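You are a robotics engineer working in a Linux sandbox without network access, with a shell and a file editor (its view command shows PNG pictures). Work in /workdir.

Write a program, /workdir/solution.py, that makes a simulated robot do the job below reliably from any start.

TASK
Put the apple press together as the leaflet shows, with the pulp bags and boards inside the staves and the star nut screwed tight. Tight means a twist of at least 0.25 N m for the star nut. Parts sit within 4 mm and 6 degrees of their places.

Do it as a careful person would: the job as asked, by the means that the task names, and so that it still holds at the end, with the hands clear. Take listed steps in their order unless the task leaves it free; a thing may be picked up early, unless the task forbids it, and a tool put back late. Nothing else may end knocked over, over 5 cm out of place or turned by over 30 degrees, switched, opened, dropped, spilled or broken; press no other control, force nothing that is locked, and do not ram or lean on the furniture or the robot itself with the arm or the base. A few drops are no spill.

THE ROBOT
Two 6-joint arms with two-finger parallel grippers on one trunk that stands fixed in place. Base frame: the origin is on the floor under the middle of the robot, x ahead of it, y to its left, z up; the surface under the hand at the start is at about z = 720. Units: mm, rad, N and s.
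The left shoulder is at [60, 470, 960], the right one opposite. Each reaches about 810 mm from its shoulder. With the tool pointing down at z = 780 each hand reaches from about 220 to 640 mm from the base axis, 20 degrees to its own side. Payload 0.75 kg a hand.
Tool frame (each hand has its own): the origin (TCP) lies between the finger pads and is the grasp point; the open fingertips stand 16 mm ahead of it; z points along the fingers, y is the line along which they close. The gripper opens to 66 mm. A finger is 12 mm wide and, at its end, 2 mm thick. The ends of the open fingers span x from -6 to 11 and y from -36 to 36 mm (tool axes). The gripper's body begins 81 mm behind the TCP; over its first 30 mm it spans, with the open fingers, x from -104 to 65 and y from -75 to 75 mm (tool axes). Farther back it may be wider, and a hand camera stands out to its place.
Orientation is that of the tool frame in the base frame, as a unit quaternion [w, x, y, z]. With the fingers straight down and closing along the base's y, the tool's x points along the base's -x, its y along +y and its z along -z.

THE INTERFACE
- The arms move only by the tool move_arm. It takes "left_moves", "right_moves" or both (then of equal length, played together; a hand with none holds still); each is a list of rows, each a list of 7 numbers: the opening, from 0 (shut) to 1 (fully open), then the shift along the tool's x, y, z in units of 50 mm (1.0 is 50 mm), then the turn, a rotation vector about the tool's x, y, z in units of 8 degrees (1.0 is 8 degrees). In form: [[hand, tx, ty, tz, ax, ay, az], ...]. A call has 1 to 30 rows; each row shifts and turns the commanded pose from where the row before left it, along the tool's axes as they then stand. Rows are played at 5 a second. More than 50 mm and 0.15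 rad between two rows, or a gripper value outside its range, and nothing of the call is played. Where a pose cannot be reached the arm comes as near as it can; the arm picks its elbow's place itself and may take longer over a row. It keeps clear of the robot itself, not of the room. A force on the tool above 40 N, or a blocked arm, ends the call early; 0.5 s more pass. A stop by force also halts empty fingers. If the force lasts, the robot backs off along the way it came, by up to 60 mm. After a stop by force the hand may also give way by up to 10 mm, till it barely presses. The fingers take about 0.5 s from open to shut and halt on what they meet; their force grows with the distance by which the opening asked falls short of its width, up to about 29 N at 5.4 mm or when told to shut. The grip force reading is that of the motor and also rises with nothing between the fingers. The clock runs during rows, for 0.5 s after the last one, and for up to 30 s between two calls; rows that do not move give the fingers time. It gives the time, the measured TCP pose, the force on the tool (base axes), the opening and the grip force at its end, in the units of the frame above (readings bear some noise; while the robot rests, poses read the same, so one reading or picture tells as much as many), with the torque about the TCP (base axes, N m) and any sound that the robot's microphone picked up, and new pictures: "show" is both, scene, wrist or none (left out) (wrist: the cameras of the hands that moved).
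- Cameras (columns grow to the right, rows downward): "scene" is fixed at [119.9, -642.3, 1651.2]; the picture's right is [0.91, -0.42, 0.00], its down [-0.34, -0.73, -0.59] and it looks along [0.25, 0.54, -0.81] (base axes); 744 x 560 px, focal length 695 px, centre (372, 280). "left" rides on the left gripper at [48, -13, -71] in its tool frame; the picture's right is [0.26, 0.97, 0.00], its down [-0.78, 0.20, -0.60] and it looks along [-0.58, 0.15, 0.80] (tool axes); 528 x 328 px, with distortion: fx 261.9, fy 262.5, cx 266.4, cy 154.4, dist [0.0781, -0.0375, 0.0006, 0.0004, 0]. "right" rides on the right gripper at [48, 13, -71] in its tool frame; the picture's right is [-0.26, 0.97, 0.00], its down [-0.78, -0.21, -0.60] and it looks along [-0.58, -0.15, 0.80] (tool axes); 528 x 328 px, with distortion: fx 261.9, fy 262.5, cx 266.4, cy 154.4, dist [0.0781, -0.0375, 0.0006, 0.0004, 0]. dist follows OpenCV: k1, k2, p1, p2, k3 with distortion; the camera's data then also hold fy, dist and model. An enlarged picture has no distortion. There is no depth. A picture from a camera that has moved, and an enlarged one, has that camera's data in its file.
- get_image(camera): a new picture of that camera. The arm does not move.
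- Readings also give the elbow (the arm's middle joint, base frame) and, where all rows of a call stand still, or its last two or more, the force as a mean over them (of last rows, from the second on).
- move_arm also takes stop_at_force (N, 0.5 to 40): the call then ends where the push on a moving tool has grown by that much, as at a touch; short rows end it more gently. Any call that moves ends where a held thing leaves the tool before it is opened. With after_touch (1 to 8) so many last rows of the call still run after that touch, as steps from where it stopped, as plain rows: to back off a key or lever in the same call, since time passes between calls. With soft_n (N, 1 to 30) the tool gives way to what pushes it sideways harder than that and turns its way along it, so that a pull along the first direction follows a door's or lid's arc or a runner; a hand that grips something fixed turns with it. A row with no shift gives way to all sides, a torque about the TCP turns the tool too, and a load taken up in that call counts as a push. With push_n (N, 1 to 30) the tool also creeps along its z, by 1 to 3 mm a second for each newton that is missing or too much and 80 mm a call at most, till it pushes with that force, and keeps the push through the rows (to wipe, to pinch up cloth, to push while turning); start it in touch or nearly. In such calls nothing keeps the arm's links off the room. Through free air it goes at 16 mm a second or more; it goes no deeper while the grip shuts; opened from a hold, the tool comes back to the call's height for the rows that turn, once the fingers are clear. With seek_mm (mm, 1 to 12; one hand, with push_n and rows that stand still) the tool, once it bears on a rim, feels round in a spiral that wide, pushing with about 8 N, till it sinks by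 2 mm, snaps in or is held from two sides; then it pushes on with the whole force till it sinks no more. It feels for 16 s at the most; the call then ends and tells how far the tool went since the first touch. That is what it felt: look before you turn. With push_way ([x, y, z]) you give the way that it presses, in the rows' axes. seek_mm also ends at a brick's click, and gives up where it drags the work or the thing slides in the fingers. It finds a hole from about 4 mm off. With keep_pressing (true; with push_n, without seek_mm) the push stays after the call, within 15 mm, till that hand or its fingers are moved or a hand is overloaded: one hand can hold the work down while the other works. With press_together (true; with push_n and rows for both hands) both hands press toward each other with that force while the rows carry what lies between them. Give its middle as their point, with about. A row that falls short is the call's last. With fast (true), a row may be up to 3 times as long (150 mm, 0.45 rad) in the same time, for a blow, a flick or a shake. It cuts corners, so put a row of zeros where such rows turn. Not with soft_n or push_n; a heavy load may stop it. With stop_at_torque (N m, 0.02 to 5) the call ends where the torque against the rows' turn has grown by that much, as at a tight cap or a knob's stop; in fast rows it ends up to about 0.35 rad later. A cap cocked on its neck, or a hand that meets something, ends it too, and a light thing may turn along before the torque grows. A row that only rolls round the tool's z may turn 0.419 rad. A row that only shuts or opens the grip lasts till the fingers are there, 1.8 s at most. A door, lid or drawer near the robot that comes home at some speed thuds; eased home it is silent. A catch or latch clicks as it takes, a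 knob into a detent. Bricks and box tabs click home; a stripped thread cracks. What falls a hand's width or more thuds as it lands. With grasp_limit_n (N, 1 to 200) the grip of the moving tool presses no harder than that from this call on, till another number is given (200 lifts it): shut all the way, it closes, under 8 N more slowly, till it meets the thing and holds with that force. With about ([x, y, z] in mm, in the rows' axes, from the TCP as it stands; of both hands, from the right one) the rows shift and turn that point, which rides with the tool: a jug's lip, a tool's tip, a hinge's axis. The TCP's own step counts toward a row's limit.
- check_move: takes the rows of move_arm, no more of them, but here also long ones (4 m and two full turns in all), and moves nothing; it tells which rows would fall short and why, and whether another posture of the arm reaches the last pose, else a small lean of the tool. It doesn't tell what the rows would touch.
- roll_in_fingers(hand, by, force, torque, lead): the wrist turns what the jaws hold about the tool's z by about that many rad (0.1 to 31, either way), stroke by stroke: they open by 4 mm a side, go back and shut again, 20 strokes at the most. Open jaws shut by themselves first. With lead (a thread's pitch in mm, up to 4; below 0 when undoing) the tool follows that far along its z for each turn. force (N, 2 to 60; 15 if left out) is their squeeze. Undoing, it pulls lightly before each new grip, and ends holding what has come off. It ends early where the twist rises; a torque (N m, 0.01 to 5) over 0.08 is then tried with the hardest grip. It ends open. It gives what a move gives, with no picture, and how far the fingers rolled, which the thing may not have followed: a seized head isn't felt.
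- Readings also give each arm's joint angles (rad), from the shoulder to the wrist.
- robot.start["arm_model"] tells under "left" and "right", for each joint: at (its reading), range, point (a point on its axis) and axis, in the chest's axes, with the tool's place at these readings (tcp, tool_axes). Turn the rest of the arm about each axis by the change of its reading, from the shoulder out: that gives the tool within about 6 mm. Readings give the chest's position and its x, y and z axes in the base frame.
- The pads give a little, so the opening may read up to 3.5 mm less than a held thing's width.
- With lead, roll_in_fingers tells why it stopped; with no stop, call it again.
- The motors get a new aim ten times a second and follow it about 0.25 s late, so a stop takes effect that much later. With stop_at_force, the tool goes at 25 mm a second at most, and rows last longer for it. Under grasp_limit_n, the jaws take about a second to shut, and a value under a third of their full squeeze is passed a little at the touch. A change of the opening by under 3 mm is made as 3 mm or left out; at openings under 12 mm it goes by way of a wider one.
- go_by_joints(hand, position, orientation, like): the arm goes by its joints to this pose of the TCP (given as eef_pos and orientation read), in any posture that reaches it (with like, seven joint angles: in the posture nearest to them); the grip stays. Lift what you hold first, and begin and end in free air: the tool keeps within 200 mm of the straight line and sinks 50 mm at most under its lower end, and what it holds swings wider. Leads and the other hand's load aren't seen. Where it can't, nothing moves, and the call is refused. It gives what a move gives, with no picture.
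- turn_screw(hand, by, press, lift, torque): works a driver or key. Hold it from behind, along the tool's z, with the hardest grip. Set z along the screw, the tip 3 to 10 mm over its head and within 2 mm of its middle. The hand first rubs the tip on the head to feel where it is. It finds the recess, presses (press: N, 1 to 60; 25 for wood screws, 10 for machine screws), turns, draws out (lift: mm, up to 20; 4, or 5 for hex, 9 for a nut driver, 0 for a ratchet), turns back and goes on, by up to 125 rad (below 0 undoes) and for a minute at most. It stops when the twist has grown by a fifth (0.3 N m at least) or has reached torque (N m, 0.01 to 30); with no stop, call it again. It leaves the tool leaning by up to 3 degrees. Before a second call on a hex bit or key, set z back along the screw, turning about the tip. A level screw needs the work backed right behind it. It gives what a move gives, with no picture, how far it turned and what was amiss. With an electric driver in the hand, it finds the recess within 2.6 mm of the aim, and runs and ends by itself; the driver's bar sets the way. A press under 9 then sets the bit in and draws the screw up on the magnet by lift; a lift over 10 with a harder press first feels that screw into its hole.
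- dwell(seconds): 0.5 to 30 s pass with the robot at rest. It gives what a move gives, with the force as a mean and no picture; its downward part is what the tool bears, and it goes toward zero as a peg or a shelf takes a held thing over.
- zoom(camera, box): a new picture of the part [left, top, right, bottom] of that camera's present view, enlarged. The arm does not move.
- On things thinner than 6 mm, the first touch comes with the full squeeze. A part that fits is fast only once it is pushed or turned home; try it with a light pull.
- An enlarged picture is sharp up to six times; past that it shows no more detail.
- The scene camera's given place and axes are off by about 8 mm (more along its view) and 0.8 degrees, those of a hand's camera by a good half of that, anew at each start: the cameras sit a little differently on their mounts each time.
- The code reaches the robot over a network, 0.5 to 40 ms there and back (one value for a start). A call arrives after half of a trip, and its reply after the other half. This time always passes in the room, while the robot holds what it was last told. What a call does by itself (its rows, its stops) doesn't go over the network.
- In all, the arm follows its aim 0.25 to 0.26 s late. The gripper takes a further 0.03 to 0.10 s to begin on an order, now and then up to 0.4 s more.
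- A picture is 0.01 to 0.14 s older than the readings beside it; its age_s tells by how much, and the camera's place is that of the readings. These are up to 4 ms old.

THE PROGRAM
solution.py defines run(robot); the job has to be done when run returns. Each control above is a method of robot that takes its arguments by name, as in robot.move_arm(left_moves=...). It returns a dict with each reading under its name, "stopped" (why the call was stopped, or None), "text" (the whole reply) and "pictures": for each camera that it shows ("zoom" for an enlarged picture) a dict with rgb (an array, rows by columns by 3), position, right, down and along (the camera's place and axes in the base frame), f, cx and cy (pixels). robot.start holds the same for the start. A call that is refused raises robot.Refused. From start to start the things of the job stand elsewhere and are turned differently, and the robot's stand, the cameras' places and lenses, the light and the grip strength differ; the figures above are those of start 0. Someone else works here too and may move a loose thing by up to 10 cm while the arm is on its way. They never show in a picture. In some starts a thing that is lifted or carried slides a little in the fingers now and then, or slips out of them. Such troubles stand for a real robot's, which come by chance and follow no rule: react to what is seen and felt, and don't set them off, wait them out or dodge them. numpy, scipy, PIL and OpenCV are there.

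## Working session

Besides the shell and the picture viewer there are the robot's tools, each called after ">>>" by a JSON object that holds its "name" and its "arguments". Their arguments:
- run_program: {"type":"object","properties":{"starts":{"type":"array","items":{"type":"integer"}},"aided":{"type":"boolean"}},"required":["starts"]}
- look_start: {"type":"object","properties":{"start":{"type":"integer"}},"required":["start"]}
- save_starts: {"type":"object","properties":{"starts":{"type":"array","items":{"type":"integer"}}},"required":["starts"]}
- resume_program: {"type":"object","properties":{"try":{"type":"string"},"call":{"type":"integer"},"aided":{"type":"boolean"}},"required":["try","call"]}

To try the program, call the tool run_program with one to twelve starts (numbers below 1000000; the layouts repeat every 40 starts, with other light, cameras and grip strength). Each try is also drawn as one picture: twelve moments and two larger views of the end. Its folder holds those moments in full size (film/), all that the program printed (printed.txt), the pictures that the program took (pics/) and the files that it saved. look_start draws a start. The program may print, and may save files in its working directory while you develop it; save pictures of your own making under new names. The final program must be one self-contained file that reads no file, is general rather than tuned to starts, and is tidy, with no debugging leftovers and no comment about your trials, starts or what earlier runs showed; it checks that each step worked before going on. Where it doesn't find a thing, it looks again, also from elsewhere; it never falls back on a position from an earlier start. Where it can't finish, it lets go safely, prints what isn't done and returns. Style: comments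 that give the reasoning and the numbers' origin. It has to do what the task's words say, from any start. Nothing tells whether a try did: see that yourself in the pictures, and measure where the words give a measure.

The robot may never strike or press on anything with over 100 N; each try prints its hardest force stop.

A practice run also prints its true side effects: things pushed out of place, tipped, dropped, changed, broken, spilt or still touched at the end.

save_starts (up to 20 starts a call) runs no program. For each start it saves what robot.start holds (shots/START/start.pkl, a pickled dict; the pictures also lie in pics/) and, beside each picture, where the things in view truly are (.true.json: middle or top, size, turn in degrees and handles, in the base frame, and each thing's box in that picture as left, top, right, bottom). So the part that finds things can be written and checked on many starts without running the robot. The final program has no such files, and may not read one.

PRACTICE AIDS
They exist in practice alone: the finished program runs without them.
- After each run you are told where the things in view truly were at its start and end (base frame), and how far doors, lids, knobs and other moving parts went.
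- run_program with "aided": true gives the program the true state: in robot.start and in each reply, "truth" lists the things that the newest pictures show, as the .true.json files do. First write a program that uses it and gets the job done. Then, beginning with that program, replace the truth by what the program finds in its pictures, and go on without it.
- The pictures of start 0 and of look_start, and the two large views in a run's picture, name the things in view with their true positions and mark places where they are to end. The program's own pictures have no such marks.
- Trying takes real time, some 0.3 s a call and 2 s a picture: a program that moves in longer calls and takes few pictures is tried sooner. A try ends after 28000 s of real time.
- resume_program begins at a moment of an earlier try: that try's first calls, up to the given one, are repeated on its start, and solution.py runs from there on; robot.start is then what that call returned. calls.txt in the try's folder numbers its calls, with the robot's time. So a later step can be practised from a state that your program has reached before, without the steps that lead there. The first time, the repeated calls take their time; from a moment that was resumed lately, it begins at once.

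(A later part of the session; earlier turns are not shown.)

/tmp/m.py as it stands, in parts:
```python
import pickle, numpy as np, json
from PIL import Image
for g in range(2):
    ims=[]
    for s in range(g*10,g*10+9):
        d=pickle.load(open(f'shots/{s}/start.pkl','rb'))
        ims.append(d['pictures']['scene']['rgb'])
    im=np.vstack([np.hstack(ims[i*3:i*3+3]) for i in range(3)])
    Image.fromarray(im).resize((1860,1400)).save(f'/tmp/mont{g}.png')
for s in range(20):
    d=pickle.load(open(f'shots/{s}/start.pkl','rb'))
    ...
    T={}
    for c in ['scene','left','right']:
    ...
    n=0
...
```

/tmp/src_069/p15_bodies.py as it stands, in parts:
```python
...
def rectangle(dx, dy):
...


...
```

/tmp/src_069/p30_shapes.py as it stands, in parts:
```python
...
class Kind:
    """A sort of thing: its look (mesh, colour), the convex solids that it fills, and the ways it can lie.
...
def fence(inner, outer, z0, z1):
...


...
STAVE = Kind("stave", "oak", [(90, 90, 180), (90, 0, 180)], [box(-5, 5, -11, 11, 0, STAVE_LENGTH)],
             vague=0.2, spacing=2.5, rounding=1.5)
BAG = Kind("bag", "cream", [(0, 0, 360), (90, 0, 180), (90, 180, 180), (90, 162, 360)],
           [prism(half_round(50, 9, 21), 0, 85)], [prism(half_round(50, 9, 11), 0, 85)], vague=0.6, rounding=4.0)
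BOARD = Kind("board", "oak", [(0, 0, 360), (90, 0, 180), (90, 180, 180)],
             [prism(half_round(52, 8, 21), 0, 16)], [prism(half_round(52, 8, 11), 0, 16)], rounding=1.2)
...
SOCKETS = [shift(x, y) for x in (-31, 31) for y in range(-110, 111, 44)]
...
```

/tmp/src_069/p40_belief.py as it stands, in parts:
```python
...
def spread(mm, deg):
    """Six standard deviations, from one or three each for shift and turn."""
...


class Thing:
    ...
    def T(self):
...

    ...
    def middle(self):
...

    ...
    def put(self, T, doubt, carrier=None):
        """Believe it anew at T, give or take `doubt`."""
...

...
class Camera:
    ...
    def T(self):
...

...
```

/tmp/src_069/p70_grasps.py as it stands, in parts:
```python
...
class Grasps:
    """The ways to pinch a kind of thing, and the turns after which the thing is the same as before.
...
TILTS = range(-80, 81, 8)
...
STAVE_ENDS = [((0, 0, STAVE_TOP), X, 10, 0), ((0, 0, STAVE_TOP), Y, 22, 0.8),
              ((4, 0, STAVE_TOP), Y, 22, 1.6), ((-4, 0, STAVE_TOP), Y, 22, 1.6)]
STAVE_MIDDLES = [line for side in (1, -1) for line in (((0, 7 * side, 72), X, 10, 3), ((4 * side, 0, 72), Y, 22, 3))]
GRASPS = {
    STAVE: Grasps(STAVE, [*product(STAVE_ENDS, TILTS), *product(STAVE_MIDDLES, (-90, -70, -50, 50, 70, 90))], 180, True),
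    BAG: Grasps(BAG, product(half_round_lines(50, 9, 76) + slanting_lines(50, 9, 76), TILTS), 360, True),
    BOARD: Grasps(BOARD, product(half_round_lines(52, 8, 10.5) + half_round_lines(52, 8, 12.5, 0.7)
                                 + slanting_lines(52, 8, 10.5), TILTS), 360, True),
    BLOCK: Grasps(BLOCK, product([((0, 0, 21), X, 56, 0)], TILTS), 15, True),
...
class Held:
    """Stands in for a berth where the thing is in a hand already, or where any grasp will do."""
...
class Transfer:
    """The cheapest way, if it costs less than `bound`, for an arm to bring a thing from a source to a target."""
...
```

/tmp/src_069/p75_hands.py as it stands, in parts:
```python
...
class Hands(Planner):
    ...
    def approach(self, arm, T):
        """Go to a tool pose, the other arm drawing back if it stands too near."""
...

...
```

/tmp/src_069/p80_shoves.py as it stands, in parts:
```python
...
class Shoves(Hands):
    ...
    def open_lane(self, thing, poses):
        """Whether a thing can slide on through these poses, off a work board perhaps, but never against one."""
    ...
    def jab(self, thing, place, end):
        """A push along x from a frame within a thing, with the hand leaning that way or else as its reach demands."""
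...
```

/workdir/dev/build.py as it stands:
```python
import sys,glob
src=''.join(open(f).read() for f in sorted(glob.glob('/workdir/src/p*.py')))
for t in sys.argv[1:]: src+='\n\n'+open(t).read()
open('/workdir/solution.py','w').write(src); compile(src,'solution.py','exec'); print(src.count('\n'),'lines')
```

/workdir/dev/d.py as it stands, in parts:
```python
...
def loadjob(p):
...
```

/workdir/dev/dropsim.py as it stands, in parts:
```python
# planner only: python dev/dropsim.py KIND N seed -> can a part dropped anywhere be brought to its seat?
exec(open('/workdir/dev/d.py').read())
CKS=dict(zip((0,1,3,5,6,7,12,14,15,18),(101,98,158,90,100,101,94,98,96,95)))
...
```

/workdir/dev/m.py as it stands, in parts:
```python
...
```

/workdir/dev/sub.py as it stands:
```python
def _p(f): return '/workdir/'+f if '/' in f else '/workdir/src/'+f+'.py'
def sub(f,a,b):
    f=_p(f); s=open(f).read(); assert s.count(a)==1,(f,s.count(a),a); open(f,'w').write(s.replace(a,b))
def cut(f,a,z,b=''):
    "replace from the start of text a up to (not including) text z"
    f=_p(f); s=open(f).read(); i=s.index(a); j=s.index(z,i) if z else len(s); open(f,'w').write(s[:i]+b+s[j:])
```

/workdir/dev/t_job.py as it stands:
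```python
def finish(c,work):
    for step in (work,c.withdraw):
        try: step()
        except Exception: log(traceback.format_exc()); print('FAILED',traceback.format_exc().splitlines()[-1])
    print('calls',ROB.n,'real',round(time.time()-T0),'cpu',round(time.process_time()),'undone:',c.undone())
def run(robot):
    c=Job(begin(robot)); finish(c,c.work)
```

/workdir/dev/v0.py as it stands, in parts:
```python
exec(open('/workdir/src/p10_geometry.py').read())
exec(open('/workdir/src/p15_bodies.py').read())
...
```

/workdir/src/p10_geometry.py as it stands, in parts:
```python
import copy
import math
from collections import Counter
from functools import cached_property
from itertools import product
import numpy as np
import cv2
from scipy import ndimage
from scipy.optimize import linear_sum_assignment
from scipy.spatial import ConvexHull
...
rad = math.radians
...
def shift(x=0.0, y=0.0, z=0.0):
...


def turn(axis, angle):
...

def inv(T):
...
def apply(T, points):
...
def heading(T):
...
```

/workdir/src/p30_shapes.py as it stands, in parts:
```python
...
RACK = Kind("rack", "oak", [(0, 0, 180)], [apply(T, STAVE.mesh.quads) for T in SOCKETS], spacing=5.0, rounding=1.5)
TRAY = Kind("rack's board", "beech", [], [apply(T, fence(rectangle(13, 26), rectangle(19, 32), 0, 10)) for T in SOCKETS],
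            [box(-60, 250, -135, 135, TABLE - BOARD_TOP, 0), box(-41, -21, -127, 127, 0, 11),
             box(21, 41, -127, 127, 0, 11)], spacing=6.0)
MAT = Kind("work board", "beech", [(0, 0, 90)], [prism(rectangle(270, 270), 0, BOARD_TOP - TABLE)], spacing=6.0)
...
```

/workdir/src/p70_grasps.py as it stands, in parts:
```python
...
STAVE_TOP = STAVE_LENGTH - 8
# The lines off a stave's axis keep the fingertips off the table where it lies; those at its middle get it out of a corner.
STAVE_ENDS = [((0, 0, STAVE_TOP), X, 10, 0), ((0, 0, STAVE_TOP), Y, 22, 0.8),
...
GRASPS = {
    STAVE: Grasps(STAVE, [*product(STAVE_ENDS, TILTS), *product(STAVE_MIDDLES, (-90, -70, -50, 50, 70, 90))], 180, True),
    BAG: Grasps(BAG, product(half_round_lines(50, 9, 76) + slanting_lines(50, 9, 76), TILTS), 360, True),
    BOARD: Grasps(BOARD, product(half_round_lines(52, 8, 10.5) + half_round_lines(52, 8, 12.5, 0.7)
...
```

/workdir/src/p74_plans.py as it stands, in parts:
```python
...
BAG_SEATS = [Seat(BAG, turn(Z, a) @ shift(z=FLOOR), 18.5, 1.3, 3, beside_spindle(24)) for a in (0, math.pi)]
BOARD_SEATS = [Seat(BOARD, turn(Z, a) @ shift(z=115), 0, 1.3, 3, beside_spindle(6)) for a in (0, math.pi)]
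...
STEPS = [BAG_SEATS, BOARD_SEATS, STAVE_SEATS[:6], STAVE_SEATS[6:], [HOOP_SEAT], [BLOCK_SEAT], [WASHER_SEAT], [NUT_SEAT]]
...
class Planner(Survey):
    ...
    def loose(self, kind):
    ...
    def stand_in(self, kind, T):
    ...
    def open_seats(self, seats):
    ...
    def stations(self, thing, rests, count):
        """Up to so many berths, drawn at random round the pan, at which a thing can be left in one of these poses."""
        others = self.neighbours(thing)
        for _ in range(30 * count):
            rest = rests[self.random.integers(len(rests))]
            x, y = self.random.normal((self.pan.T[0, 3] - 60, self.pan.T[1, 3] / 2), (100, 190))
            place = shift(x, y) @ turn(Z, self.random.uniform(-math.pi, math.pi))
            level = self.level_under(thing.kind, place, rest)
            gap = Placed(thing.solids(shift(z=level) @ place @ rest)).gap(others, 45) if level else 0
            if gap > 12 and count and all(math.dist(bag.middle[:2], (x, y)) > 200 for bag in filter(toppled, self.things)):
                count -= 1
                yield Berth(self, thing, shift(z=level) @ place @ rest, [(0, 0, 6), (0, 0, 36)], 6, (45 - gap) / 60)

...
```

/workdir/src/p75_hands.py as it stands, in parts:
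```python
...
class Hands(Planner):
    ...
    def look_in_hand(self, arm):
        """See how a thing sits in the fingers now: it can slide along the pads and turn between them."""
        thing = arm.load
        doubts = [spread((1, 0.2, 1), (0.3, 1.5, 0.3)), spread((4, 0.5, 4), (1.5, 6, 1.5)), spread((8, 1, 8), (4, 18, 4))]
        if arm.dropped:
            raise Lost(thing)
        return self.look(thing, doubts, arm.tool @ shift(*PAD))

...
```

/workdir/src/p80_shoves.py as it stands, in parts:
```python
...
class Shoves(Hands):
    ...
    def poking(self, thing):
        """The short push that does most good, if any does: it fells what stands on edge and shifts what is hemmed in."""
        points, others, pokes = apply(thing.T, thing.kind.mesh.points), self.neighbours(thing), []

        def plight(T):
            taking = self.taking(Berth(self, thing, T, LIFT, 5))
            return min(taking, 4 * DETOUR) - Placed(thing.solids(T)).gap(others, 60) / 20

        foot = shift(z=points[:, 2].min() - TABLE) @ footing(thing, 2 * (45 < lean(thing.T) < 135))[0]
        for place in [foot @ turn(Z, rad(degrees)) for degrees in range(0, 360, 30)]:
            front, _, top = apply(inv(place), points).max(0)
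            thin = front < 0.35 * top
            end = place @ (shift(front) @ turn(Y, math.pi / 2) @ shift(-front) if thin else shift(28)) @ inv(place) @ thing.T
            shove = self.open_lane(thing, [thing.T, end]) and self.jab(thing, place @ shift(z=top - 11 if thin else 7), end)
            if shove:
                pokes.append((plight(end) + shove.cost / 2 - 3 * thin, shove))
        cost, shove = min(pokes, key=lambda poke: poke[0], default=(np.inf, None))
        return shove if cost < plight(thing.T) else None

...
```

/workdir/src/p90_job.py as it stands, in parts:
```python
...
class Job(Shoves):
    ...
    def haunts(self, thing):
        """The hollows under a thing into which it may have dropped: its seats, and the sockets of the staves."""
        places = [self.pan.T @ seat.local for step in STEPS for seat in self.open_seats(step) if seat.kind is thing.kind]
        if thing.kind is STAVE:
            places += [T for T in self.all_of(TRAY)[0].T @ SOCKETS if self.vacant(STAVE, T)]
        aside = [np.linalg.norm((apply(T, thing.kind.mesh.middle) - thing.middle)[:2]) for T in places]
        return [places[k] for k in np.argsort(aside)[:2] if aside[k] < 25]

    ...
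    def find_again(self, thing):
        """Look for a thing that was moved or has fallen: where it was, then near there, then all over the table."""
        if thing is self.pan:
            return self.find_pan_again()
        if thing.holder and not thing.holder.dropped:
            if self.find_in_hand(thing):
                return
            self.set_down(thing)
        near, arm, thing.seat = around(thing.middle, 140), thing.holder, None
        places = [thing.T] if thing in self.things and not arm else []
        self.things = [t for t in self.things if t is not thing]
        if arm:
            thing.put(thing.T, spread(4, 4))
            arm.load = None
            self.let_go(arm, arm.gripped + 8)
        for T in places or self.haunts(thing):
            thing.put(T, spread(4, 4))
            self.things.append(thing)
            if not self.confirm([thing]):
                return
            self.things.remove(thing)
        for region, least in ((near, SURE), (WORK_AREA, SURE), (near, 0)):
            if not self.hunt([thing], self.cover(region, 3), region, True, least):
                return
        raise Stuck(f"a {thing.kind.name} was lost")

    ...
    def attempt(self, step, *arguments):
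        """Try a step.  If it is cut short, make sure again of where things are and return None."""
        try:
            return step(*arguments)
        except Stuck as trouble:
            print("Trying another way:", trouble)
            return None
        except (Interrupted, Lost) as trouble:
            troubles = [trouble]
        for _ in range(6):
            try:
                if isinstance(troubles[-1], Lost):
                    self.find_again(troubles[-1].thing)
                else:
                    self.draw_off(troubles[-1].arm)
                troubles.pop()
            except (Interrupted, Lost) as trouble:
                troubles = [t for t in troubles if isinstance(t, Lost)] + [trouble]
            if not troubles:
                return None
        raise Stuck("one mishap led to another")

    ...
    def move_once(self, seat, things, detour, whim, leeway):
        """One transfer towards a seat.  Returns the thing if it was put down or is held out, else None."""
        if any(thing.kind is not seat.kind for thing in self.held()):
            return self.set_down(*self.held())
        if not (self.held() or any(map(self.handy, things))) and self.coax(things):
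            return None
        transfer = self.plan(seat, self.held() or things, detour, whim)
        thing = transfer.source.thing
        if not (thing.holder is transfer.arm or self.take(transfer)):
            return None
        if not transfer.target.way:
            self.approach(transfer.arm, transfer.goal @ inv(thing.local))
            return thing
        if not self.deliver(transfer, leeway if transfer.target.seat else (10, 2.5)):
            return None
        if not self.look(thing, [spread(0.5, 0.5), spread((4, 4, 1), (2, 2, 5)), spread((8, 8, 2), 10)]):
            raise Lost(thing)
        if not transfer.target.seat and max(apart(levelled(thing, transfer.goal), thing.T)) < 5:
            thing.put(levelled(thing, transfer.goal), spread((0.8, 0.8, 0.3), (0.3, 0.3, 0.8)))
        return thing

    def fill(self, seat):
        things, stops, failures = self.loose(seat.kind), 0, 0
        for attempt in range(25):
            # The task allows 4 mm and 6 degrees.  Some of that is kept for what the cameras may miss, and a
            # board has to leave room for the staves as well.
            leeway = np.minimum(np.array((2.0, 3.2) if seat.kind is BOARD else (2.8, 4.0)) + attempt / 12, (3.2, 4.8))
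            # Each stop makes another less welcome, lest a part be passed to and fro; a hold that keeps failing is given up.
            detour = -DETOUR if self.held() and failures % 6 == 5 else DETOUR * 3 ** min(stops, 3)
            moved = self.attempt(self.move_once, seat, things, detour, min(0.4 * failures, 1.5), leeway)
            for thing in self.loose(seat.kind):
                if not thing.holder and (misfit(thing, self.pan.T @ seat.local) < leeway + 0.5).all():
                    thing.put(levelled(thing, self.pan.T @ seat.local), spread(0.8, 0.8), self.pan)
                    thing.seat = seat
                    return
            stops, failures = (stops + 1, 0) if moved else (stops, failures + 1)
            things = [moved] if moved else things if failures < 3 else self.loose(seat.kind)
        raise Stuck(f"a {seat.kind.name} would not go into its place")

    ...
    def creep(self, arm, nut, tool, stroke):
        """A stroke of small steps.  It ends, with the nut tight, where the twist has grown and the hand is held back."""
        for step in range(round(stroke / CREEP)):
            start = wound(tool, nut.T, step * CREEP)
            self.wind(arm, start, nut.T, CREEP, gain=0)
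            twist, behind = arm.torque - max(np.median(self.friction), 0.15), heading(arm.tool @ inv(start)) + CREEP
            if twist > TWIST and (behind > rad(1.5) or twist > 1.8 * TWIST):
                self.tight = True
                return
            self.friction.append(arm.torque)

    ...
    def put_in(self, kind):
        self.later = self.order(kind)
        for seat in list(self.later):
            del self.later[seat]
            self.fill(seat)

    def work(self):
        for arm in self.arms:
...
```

```bash
cd /workdir && cat > /tmp/t2.py <<'E'
exec(open('/workdir/dev/d.py').read())
for ck,xy,h in (('066_start1/ck_98.pkl',(564,-119),-87),('066_start3/ck_158.pkl',(558,112),-4)):
    c=loadjob(ck); d=np.round((np.array(xy)-c.pan.T[:2,3])/10).astype(int)
    for t in c.things: t.local=shift(*d*10.)@t.local
    c.pan.local=c.pan.local@turn(Z,rad(90*round((h-math.degrees(heading(c.pan.T)))/90)))
    for kind,seats in((BAG,BAG_SEATS),(BOARD,BOARD_SEATS)):
        for th,seat in zip(c.loose(kind),seats): th.put(c.pan.T@seat.local,spread(1,1),c.pan); th.seat=seat
    order=c.order(STAVE); g=GRASPS[STAVE]; th=c.stand_in(STAVE,np.eye(4)); print(ck,c.pan.T[:2,3])
    for seat,B in order.items():
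        r=[Transfer([a],[(Held(th,g),b) for b in B]) for a in c.arms]
        print('  ',(c.pan.T@seat.local)[:2,3].round(),len(B),['%.2f'%t.cost+(' z%s'%t.grasp[:3,2] if t else '') for t in r])
E
timeout 200 python /tmp/t2.py
```

```text
066_start1/ck_98.pkl [ 563.56 -118.74]
   [615. -86.] 6 ['inf', '1.04 z[ 0.64  0.   -0.77]']
   [ 624. -116.] 4 ['inf', 'inf']
   [591. -64.] 4 ['1.20 z[ 0.   -0.9  -0.44]', 'inf']
   [ 618. -146.] 4 ['inf', '0.49 z[ 0.   -0.53 -0.85]']
   [ 597. -170.] 4 ['inf', '0.26 z[ 0.   -0.28 -0.96]']
   [ 567. -180.] 4 ['inf', '0.03 z[ 0.   -0.14 -0.99]']
   [560. -58.] 4 ['inf', '0.24 z[ 0.   -0.64 -0.77]']
   [530. -68.] 4 ['2.45 z[-0.74  0.   -0.67]', '0.34 z[ 0.   -0.28 -0.96]']
   [509. -91.] 4 ['2.00 z[-0.9   0.   -0.44]', '0.17 z[ 0.   -0.14 -0.99]']
   [ 503. -122.] 4 ['inf', '0.07 z[ 0.  0. -1.]']
   [ 536. -173.] 4 ['inf', '0.06 z[ 0.  0. -1.]']
   [ 512. -152.] 2 ['inf', '0.04 z[ 0.  0. -1.]']
066_start3/ck_158.pkl [557.65 112.17]
   [619. 108.] 6 ['1.05 z[ 0.64  0.   -0.77]', 'inf']
   [613. 139.] 4 ['0.49 z[ 0.   -0.53 -0.85]', 'inf']
   [592. 163.] 4 ['0.27 z[ 0.   -0.28 -0.96]', 'inf']
   [562. 173.] 4 ['0.13 z[ 0.   -0.14 -0.99]', 'inf']
   [531. 167.] 4 ['0.06 z[ 0.  0. -1.]', 'inf']
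   [507. 146.] 4 ['0.04 z[ 0.  0. -1.]', '1.72 z[ 0.   -0.83 -0.56]']
   [608.  78.] 4 ['inf', 'inf']
   [584.  57.] 4 ['inf', '1.04 z[ 0.   -0.9  -0.44]']
   [553.  51.] 4 ['0.57 z[ 0.   -0.64 -0.77]', '2.66 z[ 0.9   0.   -0.44]']
   [523.  62.] 4 ['0.34 z[ 0.    0.28 -0.96]', '2.45 z[ 0.64  0.   -0.77]']
   [503.  86.] 4 ['0.17 z[ 0.   -0.14 -0.99]', '2.00 z[ 0.9   0.   -0.44]']
   [497. 117.] 2 ['0.02 z[ 0.   -0.14 -0.99]', 'inf']
```

```bash
cd /workdir && cat > /tmp/e.py <<'E'
exec(open('/workdir/dev/sub.py').read())
sub('p10_geometry','import copy\nimport math\n','''"""Put the apple press together as its leaflet shows, and screw the star nut tight.

The arms are soft and their readings are off by millimetres and degrees, while the parts fit to about a millimetre.
So one Kalman filter keeps the errors of both arms and all cameras along with the pose of every thing, and it is
corrected by fitting the things' outlines to the edges in pictures.  The pan is the common landmark.

The job: find the pan and calibrate on it, find the parts and map the table, then for each seat in the leaflet's order
plan an arm and a grasp, carry the part there under the other hand's camera, and look whether it sits.  A part that
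slips is measured anew in the fingers; one that was moved or has fallen is searched for and fetched.
"""
import copy
import math
''')
sub('p10_geometry','from itertools import product\nimport numpy as np\nimport cv2\n','from itertools import product\n\nimport cv2\nimport numpy as np\n')
sub('p30_shapes','''TRAY = Kind("rack's board", "beech", [], [apply(T, fence(rectangle(13, 26), rectangle(19, 32), 0, 10)) for T in SOCKETS],
''','''TRAY = Kind("rack's board", "beech", [],
            [apply(T, fence(rectangle(13, 26), rectangle(19, 32), 0, 10)) for T in SOCKETS],
''')
sub('p70_grasps',"# The lines off a stave's axis keep the fingertips off the table where it lies; those at its middle get it out of a corner.","# The lines off a stave's axis keep the fingertips off the table where it lies.  Those at its middle get it\n# out of a corner.")
sub('p70_grasps','''    STAVE: Grasps(STAVE, [*product(STAVE_ENDS, TILTS), *product(STAVE_MIDDLES, (-90, -70, -50, 50, 70, 90))], 180, True),''','''    STAVE: Grasps(STAVE, [*product(STAVE_ENDS, TILTS), *product(STAVE_MIDDLES, (-90, -70, -50, 50, 70, 90))],
                  180, True),''')
sub('p74_plans','''            if gap > 12 and count and all(math.dist(bag.middle[:2], (x, y)) > 200 for bag in filter(toppled, self.things)):
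''','''            # A toppled bag needs room round it to be stood up.
            roomy = all(math.dist(bag.middle[:2], (x, y)) > 200 for bag in filter(toppled, self.things))
            if gap > 12 and count and roomy:
''')
sub('p75_hands','''spread((4, 0.5, 4), (1.5, 6, 1.5)), spread((8, 1, 8), (4, 18, 4))]''','''spread((4, 0.5, 4), (1.5, 6, 1.5)),
                  spread((8, 1, 8), (4, 18, 4))]''')
sub('p80_shoves','"""The short push that does most good, if any does: it fells what stands on edge and shifts what is hemmed in."""','"""The short push that does most good, if any: it fells what stands on edge and shifts what is hemmed in."""')
sub('p80_shoves','''            end = place @ (shift(front) @ turn(Y, math.pi / 2) @ shift(-front) if thin else shift(28)) @ inv(place) @ thing.T
            shove = self.open_lane(thing, [thing.T, end]) and self.jab(thing, place @ shift(z=top - 11 if thin else 7), end)
''','''            motion = shift(front) @ turn(Y, math.pi / 2) @ shift(-front) if thin else shift(28)
            end, aim = place @ motion @ inv(place) @ thing.T, place @ shift(z=top - 11 if thin else 7)
            shove = self.open_lane(thing, [thing.T, end]) and self.jab(thing, aim, end)
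''')
sub('p90_job','''        places = [self.pan.T @ seat.local for step in STEPS for seat in self.open_seats(step) if seat.kind is thing.kind]
''','''        seats = [seat for step in STEPS for seat in self.open_seats(step) if seat.kind is thing.kind]
        places = [self.pan.T @ seat.local for seat in seats]
''')
sub('p90_job',"# Each stop makes another less welcome, lest a part be passed to and fro; a hold that keeps failing is given up.","# Each stop makes another less welcome, lest a part be passed to and fro.  A failing hold is given up.")
sub('p90_job','"""A stroke of small steps.  It ends, with the nut tight, where the twist has grown and the hand is held back."""','"""A stroke of small steps.  The nut is tight where the twist has grown and the hand is held back."""')
sub('p90_job','''        except (Interrupted, Lost) as trouble:
            troubles = [trouble]
''','''        except (Interrupted, Lost) as trouble:
            print("Making sure again:", trouble)
            troubles = [trouble]
''')
sub('p90_job','''        if not transfer.target.way:
            self.approach(transfer.arm, transfer.goal @ inv(thing.local))
''','''        if not transfer.target.way:
            self.approach(transfer.arm, transfer.goal @ inv(thing.local))
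''')
sub('p90_job','''            del self.later[seat]
            self.fill(seat)
''','''            del self.later[seat]
            self.fill(seat)
        print(f"Step done: {kind.name}")
''')
sub('p90_job','''        if arm:
            thing.put(thing.T, spread(4, 4))
''','''        if arm:
            print(f"A {thing.kind.name} has slipped out of the fingers.")
            thing.put(thing.T, spread(4, 4))
''')
E
python /tmp/e.py && awk 'length>120{print FILENAME":"FNR}' src/p*.py; python dev/build.py dev/harness.py dev/h_job.py dev/t_job.py && (timeout 400 python dev/m.py 0 2>&1 | tail -12); grep -E "candidates|confirm" /tmp/mock0/log.txt | cut -c1-150; python dev/build.py
```

```text
3210 lines
FAILED TypeError: <lambda>() got an unexpected keyword argument 'fallen'
calls 73 real 20 cpu 28 undone: put in 2 x bag, put in 2 x board, put in 12 x stave, put in 1 x hoop, put in 1 x block, put in 1 x washer, put in 1 x nut, screw the nut tight
  39    66 candidates leaflet 0.88 (740,-79) l0 | 0.41 (886,-84) l0 | 0.19 (740,73) l0 | 0.19 (885,12) l0
  71   103 candidates rack 0.56 (362,274) l0 | 0.54 (365,186) l0 | 0.28 (359,362) l0 | 0.23 (300,272) l0
    places = {kind: [T for value, T in self.candidates(kind, pictures, region, 2 + 3 * n, fallen=fallen)
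3053 lines
```

```bash
cd /workdir && grep -n "candidates\|'confirm'\|def logged" -A1 dev/harness.py dev/t_job.py | cut -c1-260; sed -i "/candidates/s/\*a:/*a,**k:/; /'confirm'/s/things:/things,*a:/" dev/harness.py; grep -n "candidates\|'confirm'" dev/harness.py | cut -c1-120
```

```text
dev/harness.py:59:def logged(cls,name,fmt):
dev/harness.py-60-    f=getattr(cls,name)
--
dev/harness.py:64:logged(Survey,'candidates',lambda s,r,kind,*a:(kind.name,' | '.join('%.2f (%.0f,%.0f) l%.0f'%(v,*apply(T,kind.mesh.middle)[:2],lean(T)) for v,T in r[:5])))
dev/harness.py:65:logged(Survey,'confirm',lambda s,r,things:([t.kind.name for t in things],'false:',[t.kind.name for t in r]))
dev/harness.py-66-_cover=Survey.cover
64:logged(Survey,'candidates',lambda s,r,kind,*a,**k:(kind.name,' | '.join('%.2f (%.0f,%.0f) l%.0f'%(v,*apply(T,kind.mes
65:logged(Survey,'confirm',lambda s,r,things,*a:([t.kind.name for t in things],'false:',[t.kind.name for t in r]))
```

```bash
cd /workdir && sed -n 59,63p dev/harness.py; python dev/build.py dev/harness.py dev/h_job.py dev/t_job.py && (timeout 400 python dev/m.py 0 2>&1 | tail -12); grep -E "candidates|confirm" /tmp/mock0/log.txt | cut -c1-150; python dev/build.py
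```

```text
def logged(cls,name,fmt):
    f=getattr(cls,name)
    def g(self,*a,**k):
        r=f(self,*a,**k); log(name,*fmt(self,r,*a,**k)); return r
    setattr(cls,name,g)
3210 lines
Step done: bag
Step done: board
Step done: stave
Step done: hoop
Step done: block
Step done: washer
Step done: nut
FAILED Stuck: the nut would not come tight
calls 981 real 130 cpu 167 undone: screw the nut tight
  39    66 candidates leaflet 0.88 (740,-79) l0 | 0.41 (886,-84) l0 | 0.19 (740,73) l0 | 0.19 (885,12) l0
  71   103 candidates rack 0.56 (362,274) l0 | 0.54 (365,186) l0 | 0.28 (359,362) l0 | 0.23 (300,272) l0
  71   103 candidates hoop 0.73 (514,311) l0 | 0.70 (515,312) l0
  71   103 candidates bag 0.78 (304,-378) l0 | 0.60 (326,-242) l0 | 0.14 (321,-396) l0 | 0.10 (319,-264) l2 | 0.10 (289,-414) l3
  71   103 candidates block 0.71 (416,-193) l0 | 0.09 (600,-394) l5 | 0.03 (411,332) l3 | 0.00 (411,218) l0 | -0.00 (417,168) l3
  71   103 candidates nut 0.79 (445,-435) l0 | 0.02 (460,-431) l2 | -0.00 (320,-269) l3 | -0.00 (451,-403) l1 | -0.01 (476,-446) l1
  71   103 candidates washer 0.61 (296,-150) l1
  71   103 candidates board 0.78 (523,-242) l1 | 0.76 (602,-388) l1 | 0.17 (585,-402) l1 | 0.14 (327,148) l3 | 0.01 (414,157) l1
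  99   126 confirm ['hoop', 'bag', 'bag', 'block', 'nut', 'washer', 'board', 'board'] false: []
3053 lines
```

```bash
cd /workdir && rm -rf /tmp/src_070 && cp -r src /tmp/src_070 && cp solution.py /tmp/final_070.py && tail -12 solution.py
```

```text
        for arm in sorted(self.arms, key=lambda a: np.linalg.norm(a.tool[:3, 3] - shoulder(a.sign))):
            self.go(arm, HOME)


def run(robot):
    job = Job(robot)
    for step in (job.work, job.withdraw):
        try:
            step()
        except (Stuck, Lost, Interrupted, robot.Refused) as trouble:
            print("Stopped:", trouble)
    print("Not done: " + job.undone() if job.undone() else "The press is put together and its nut is tight.")
```

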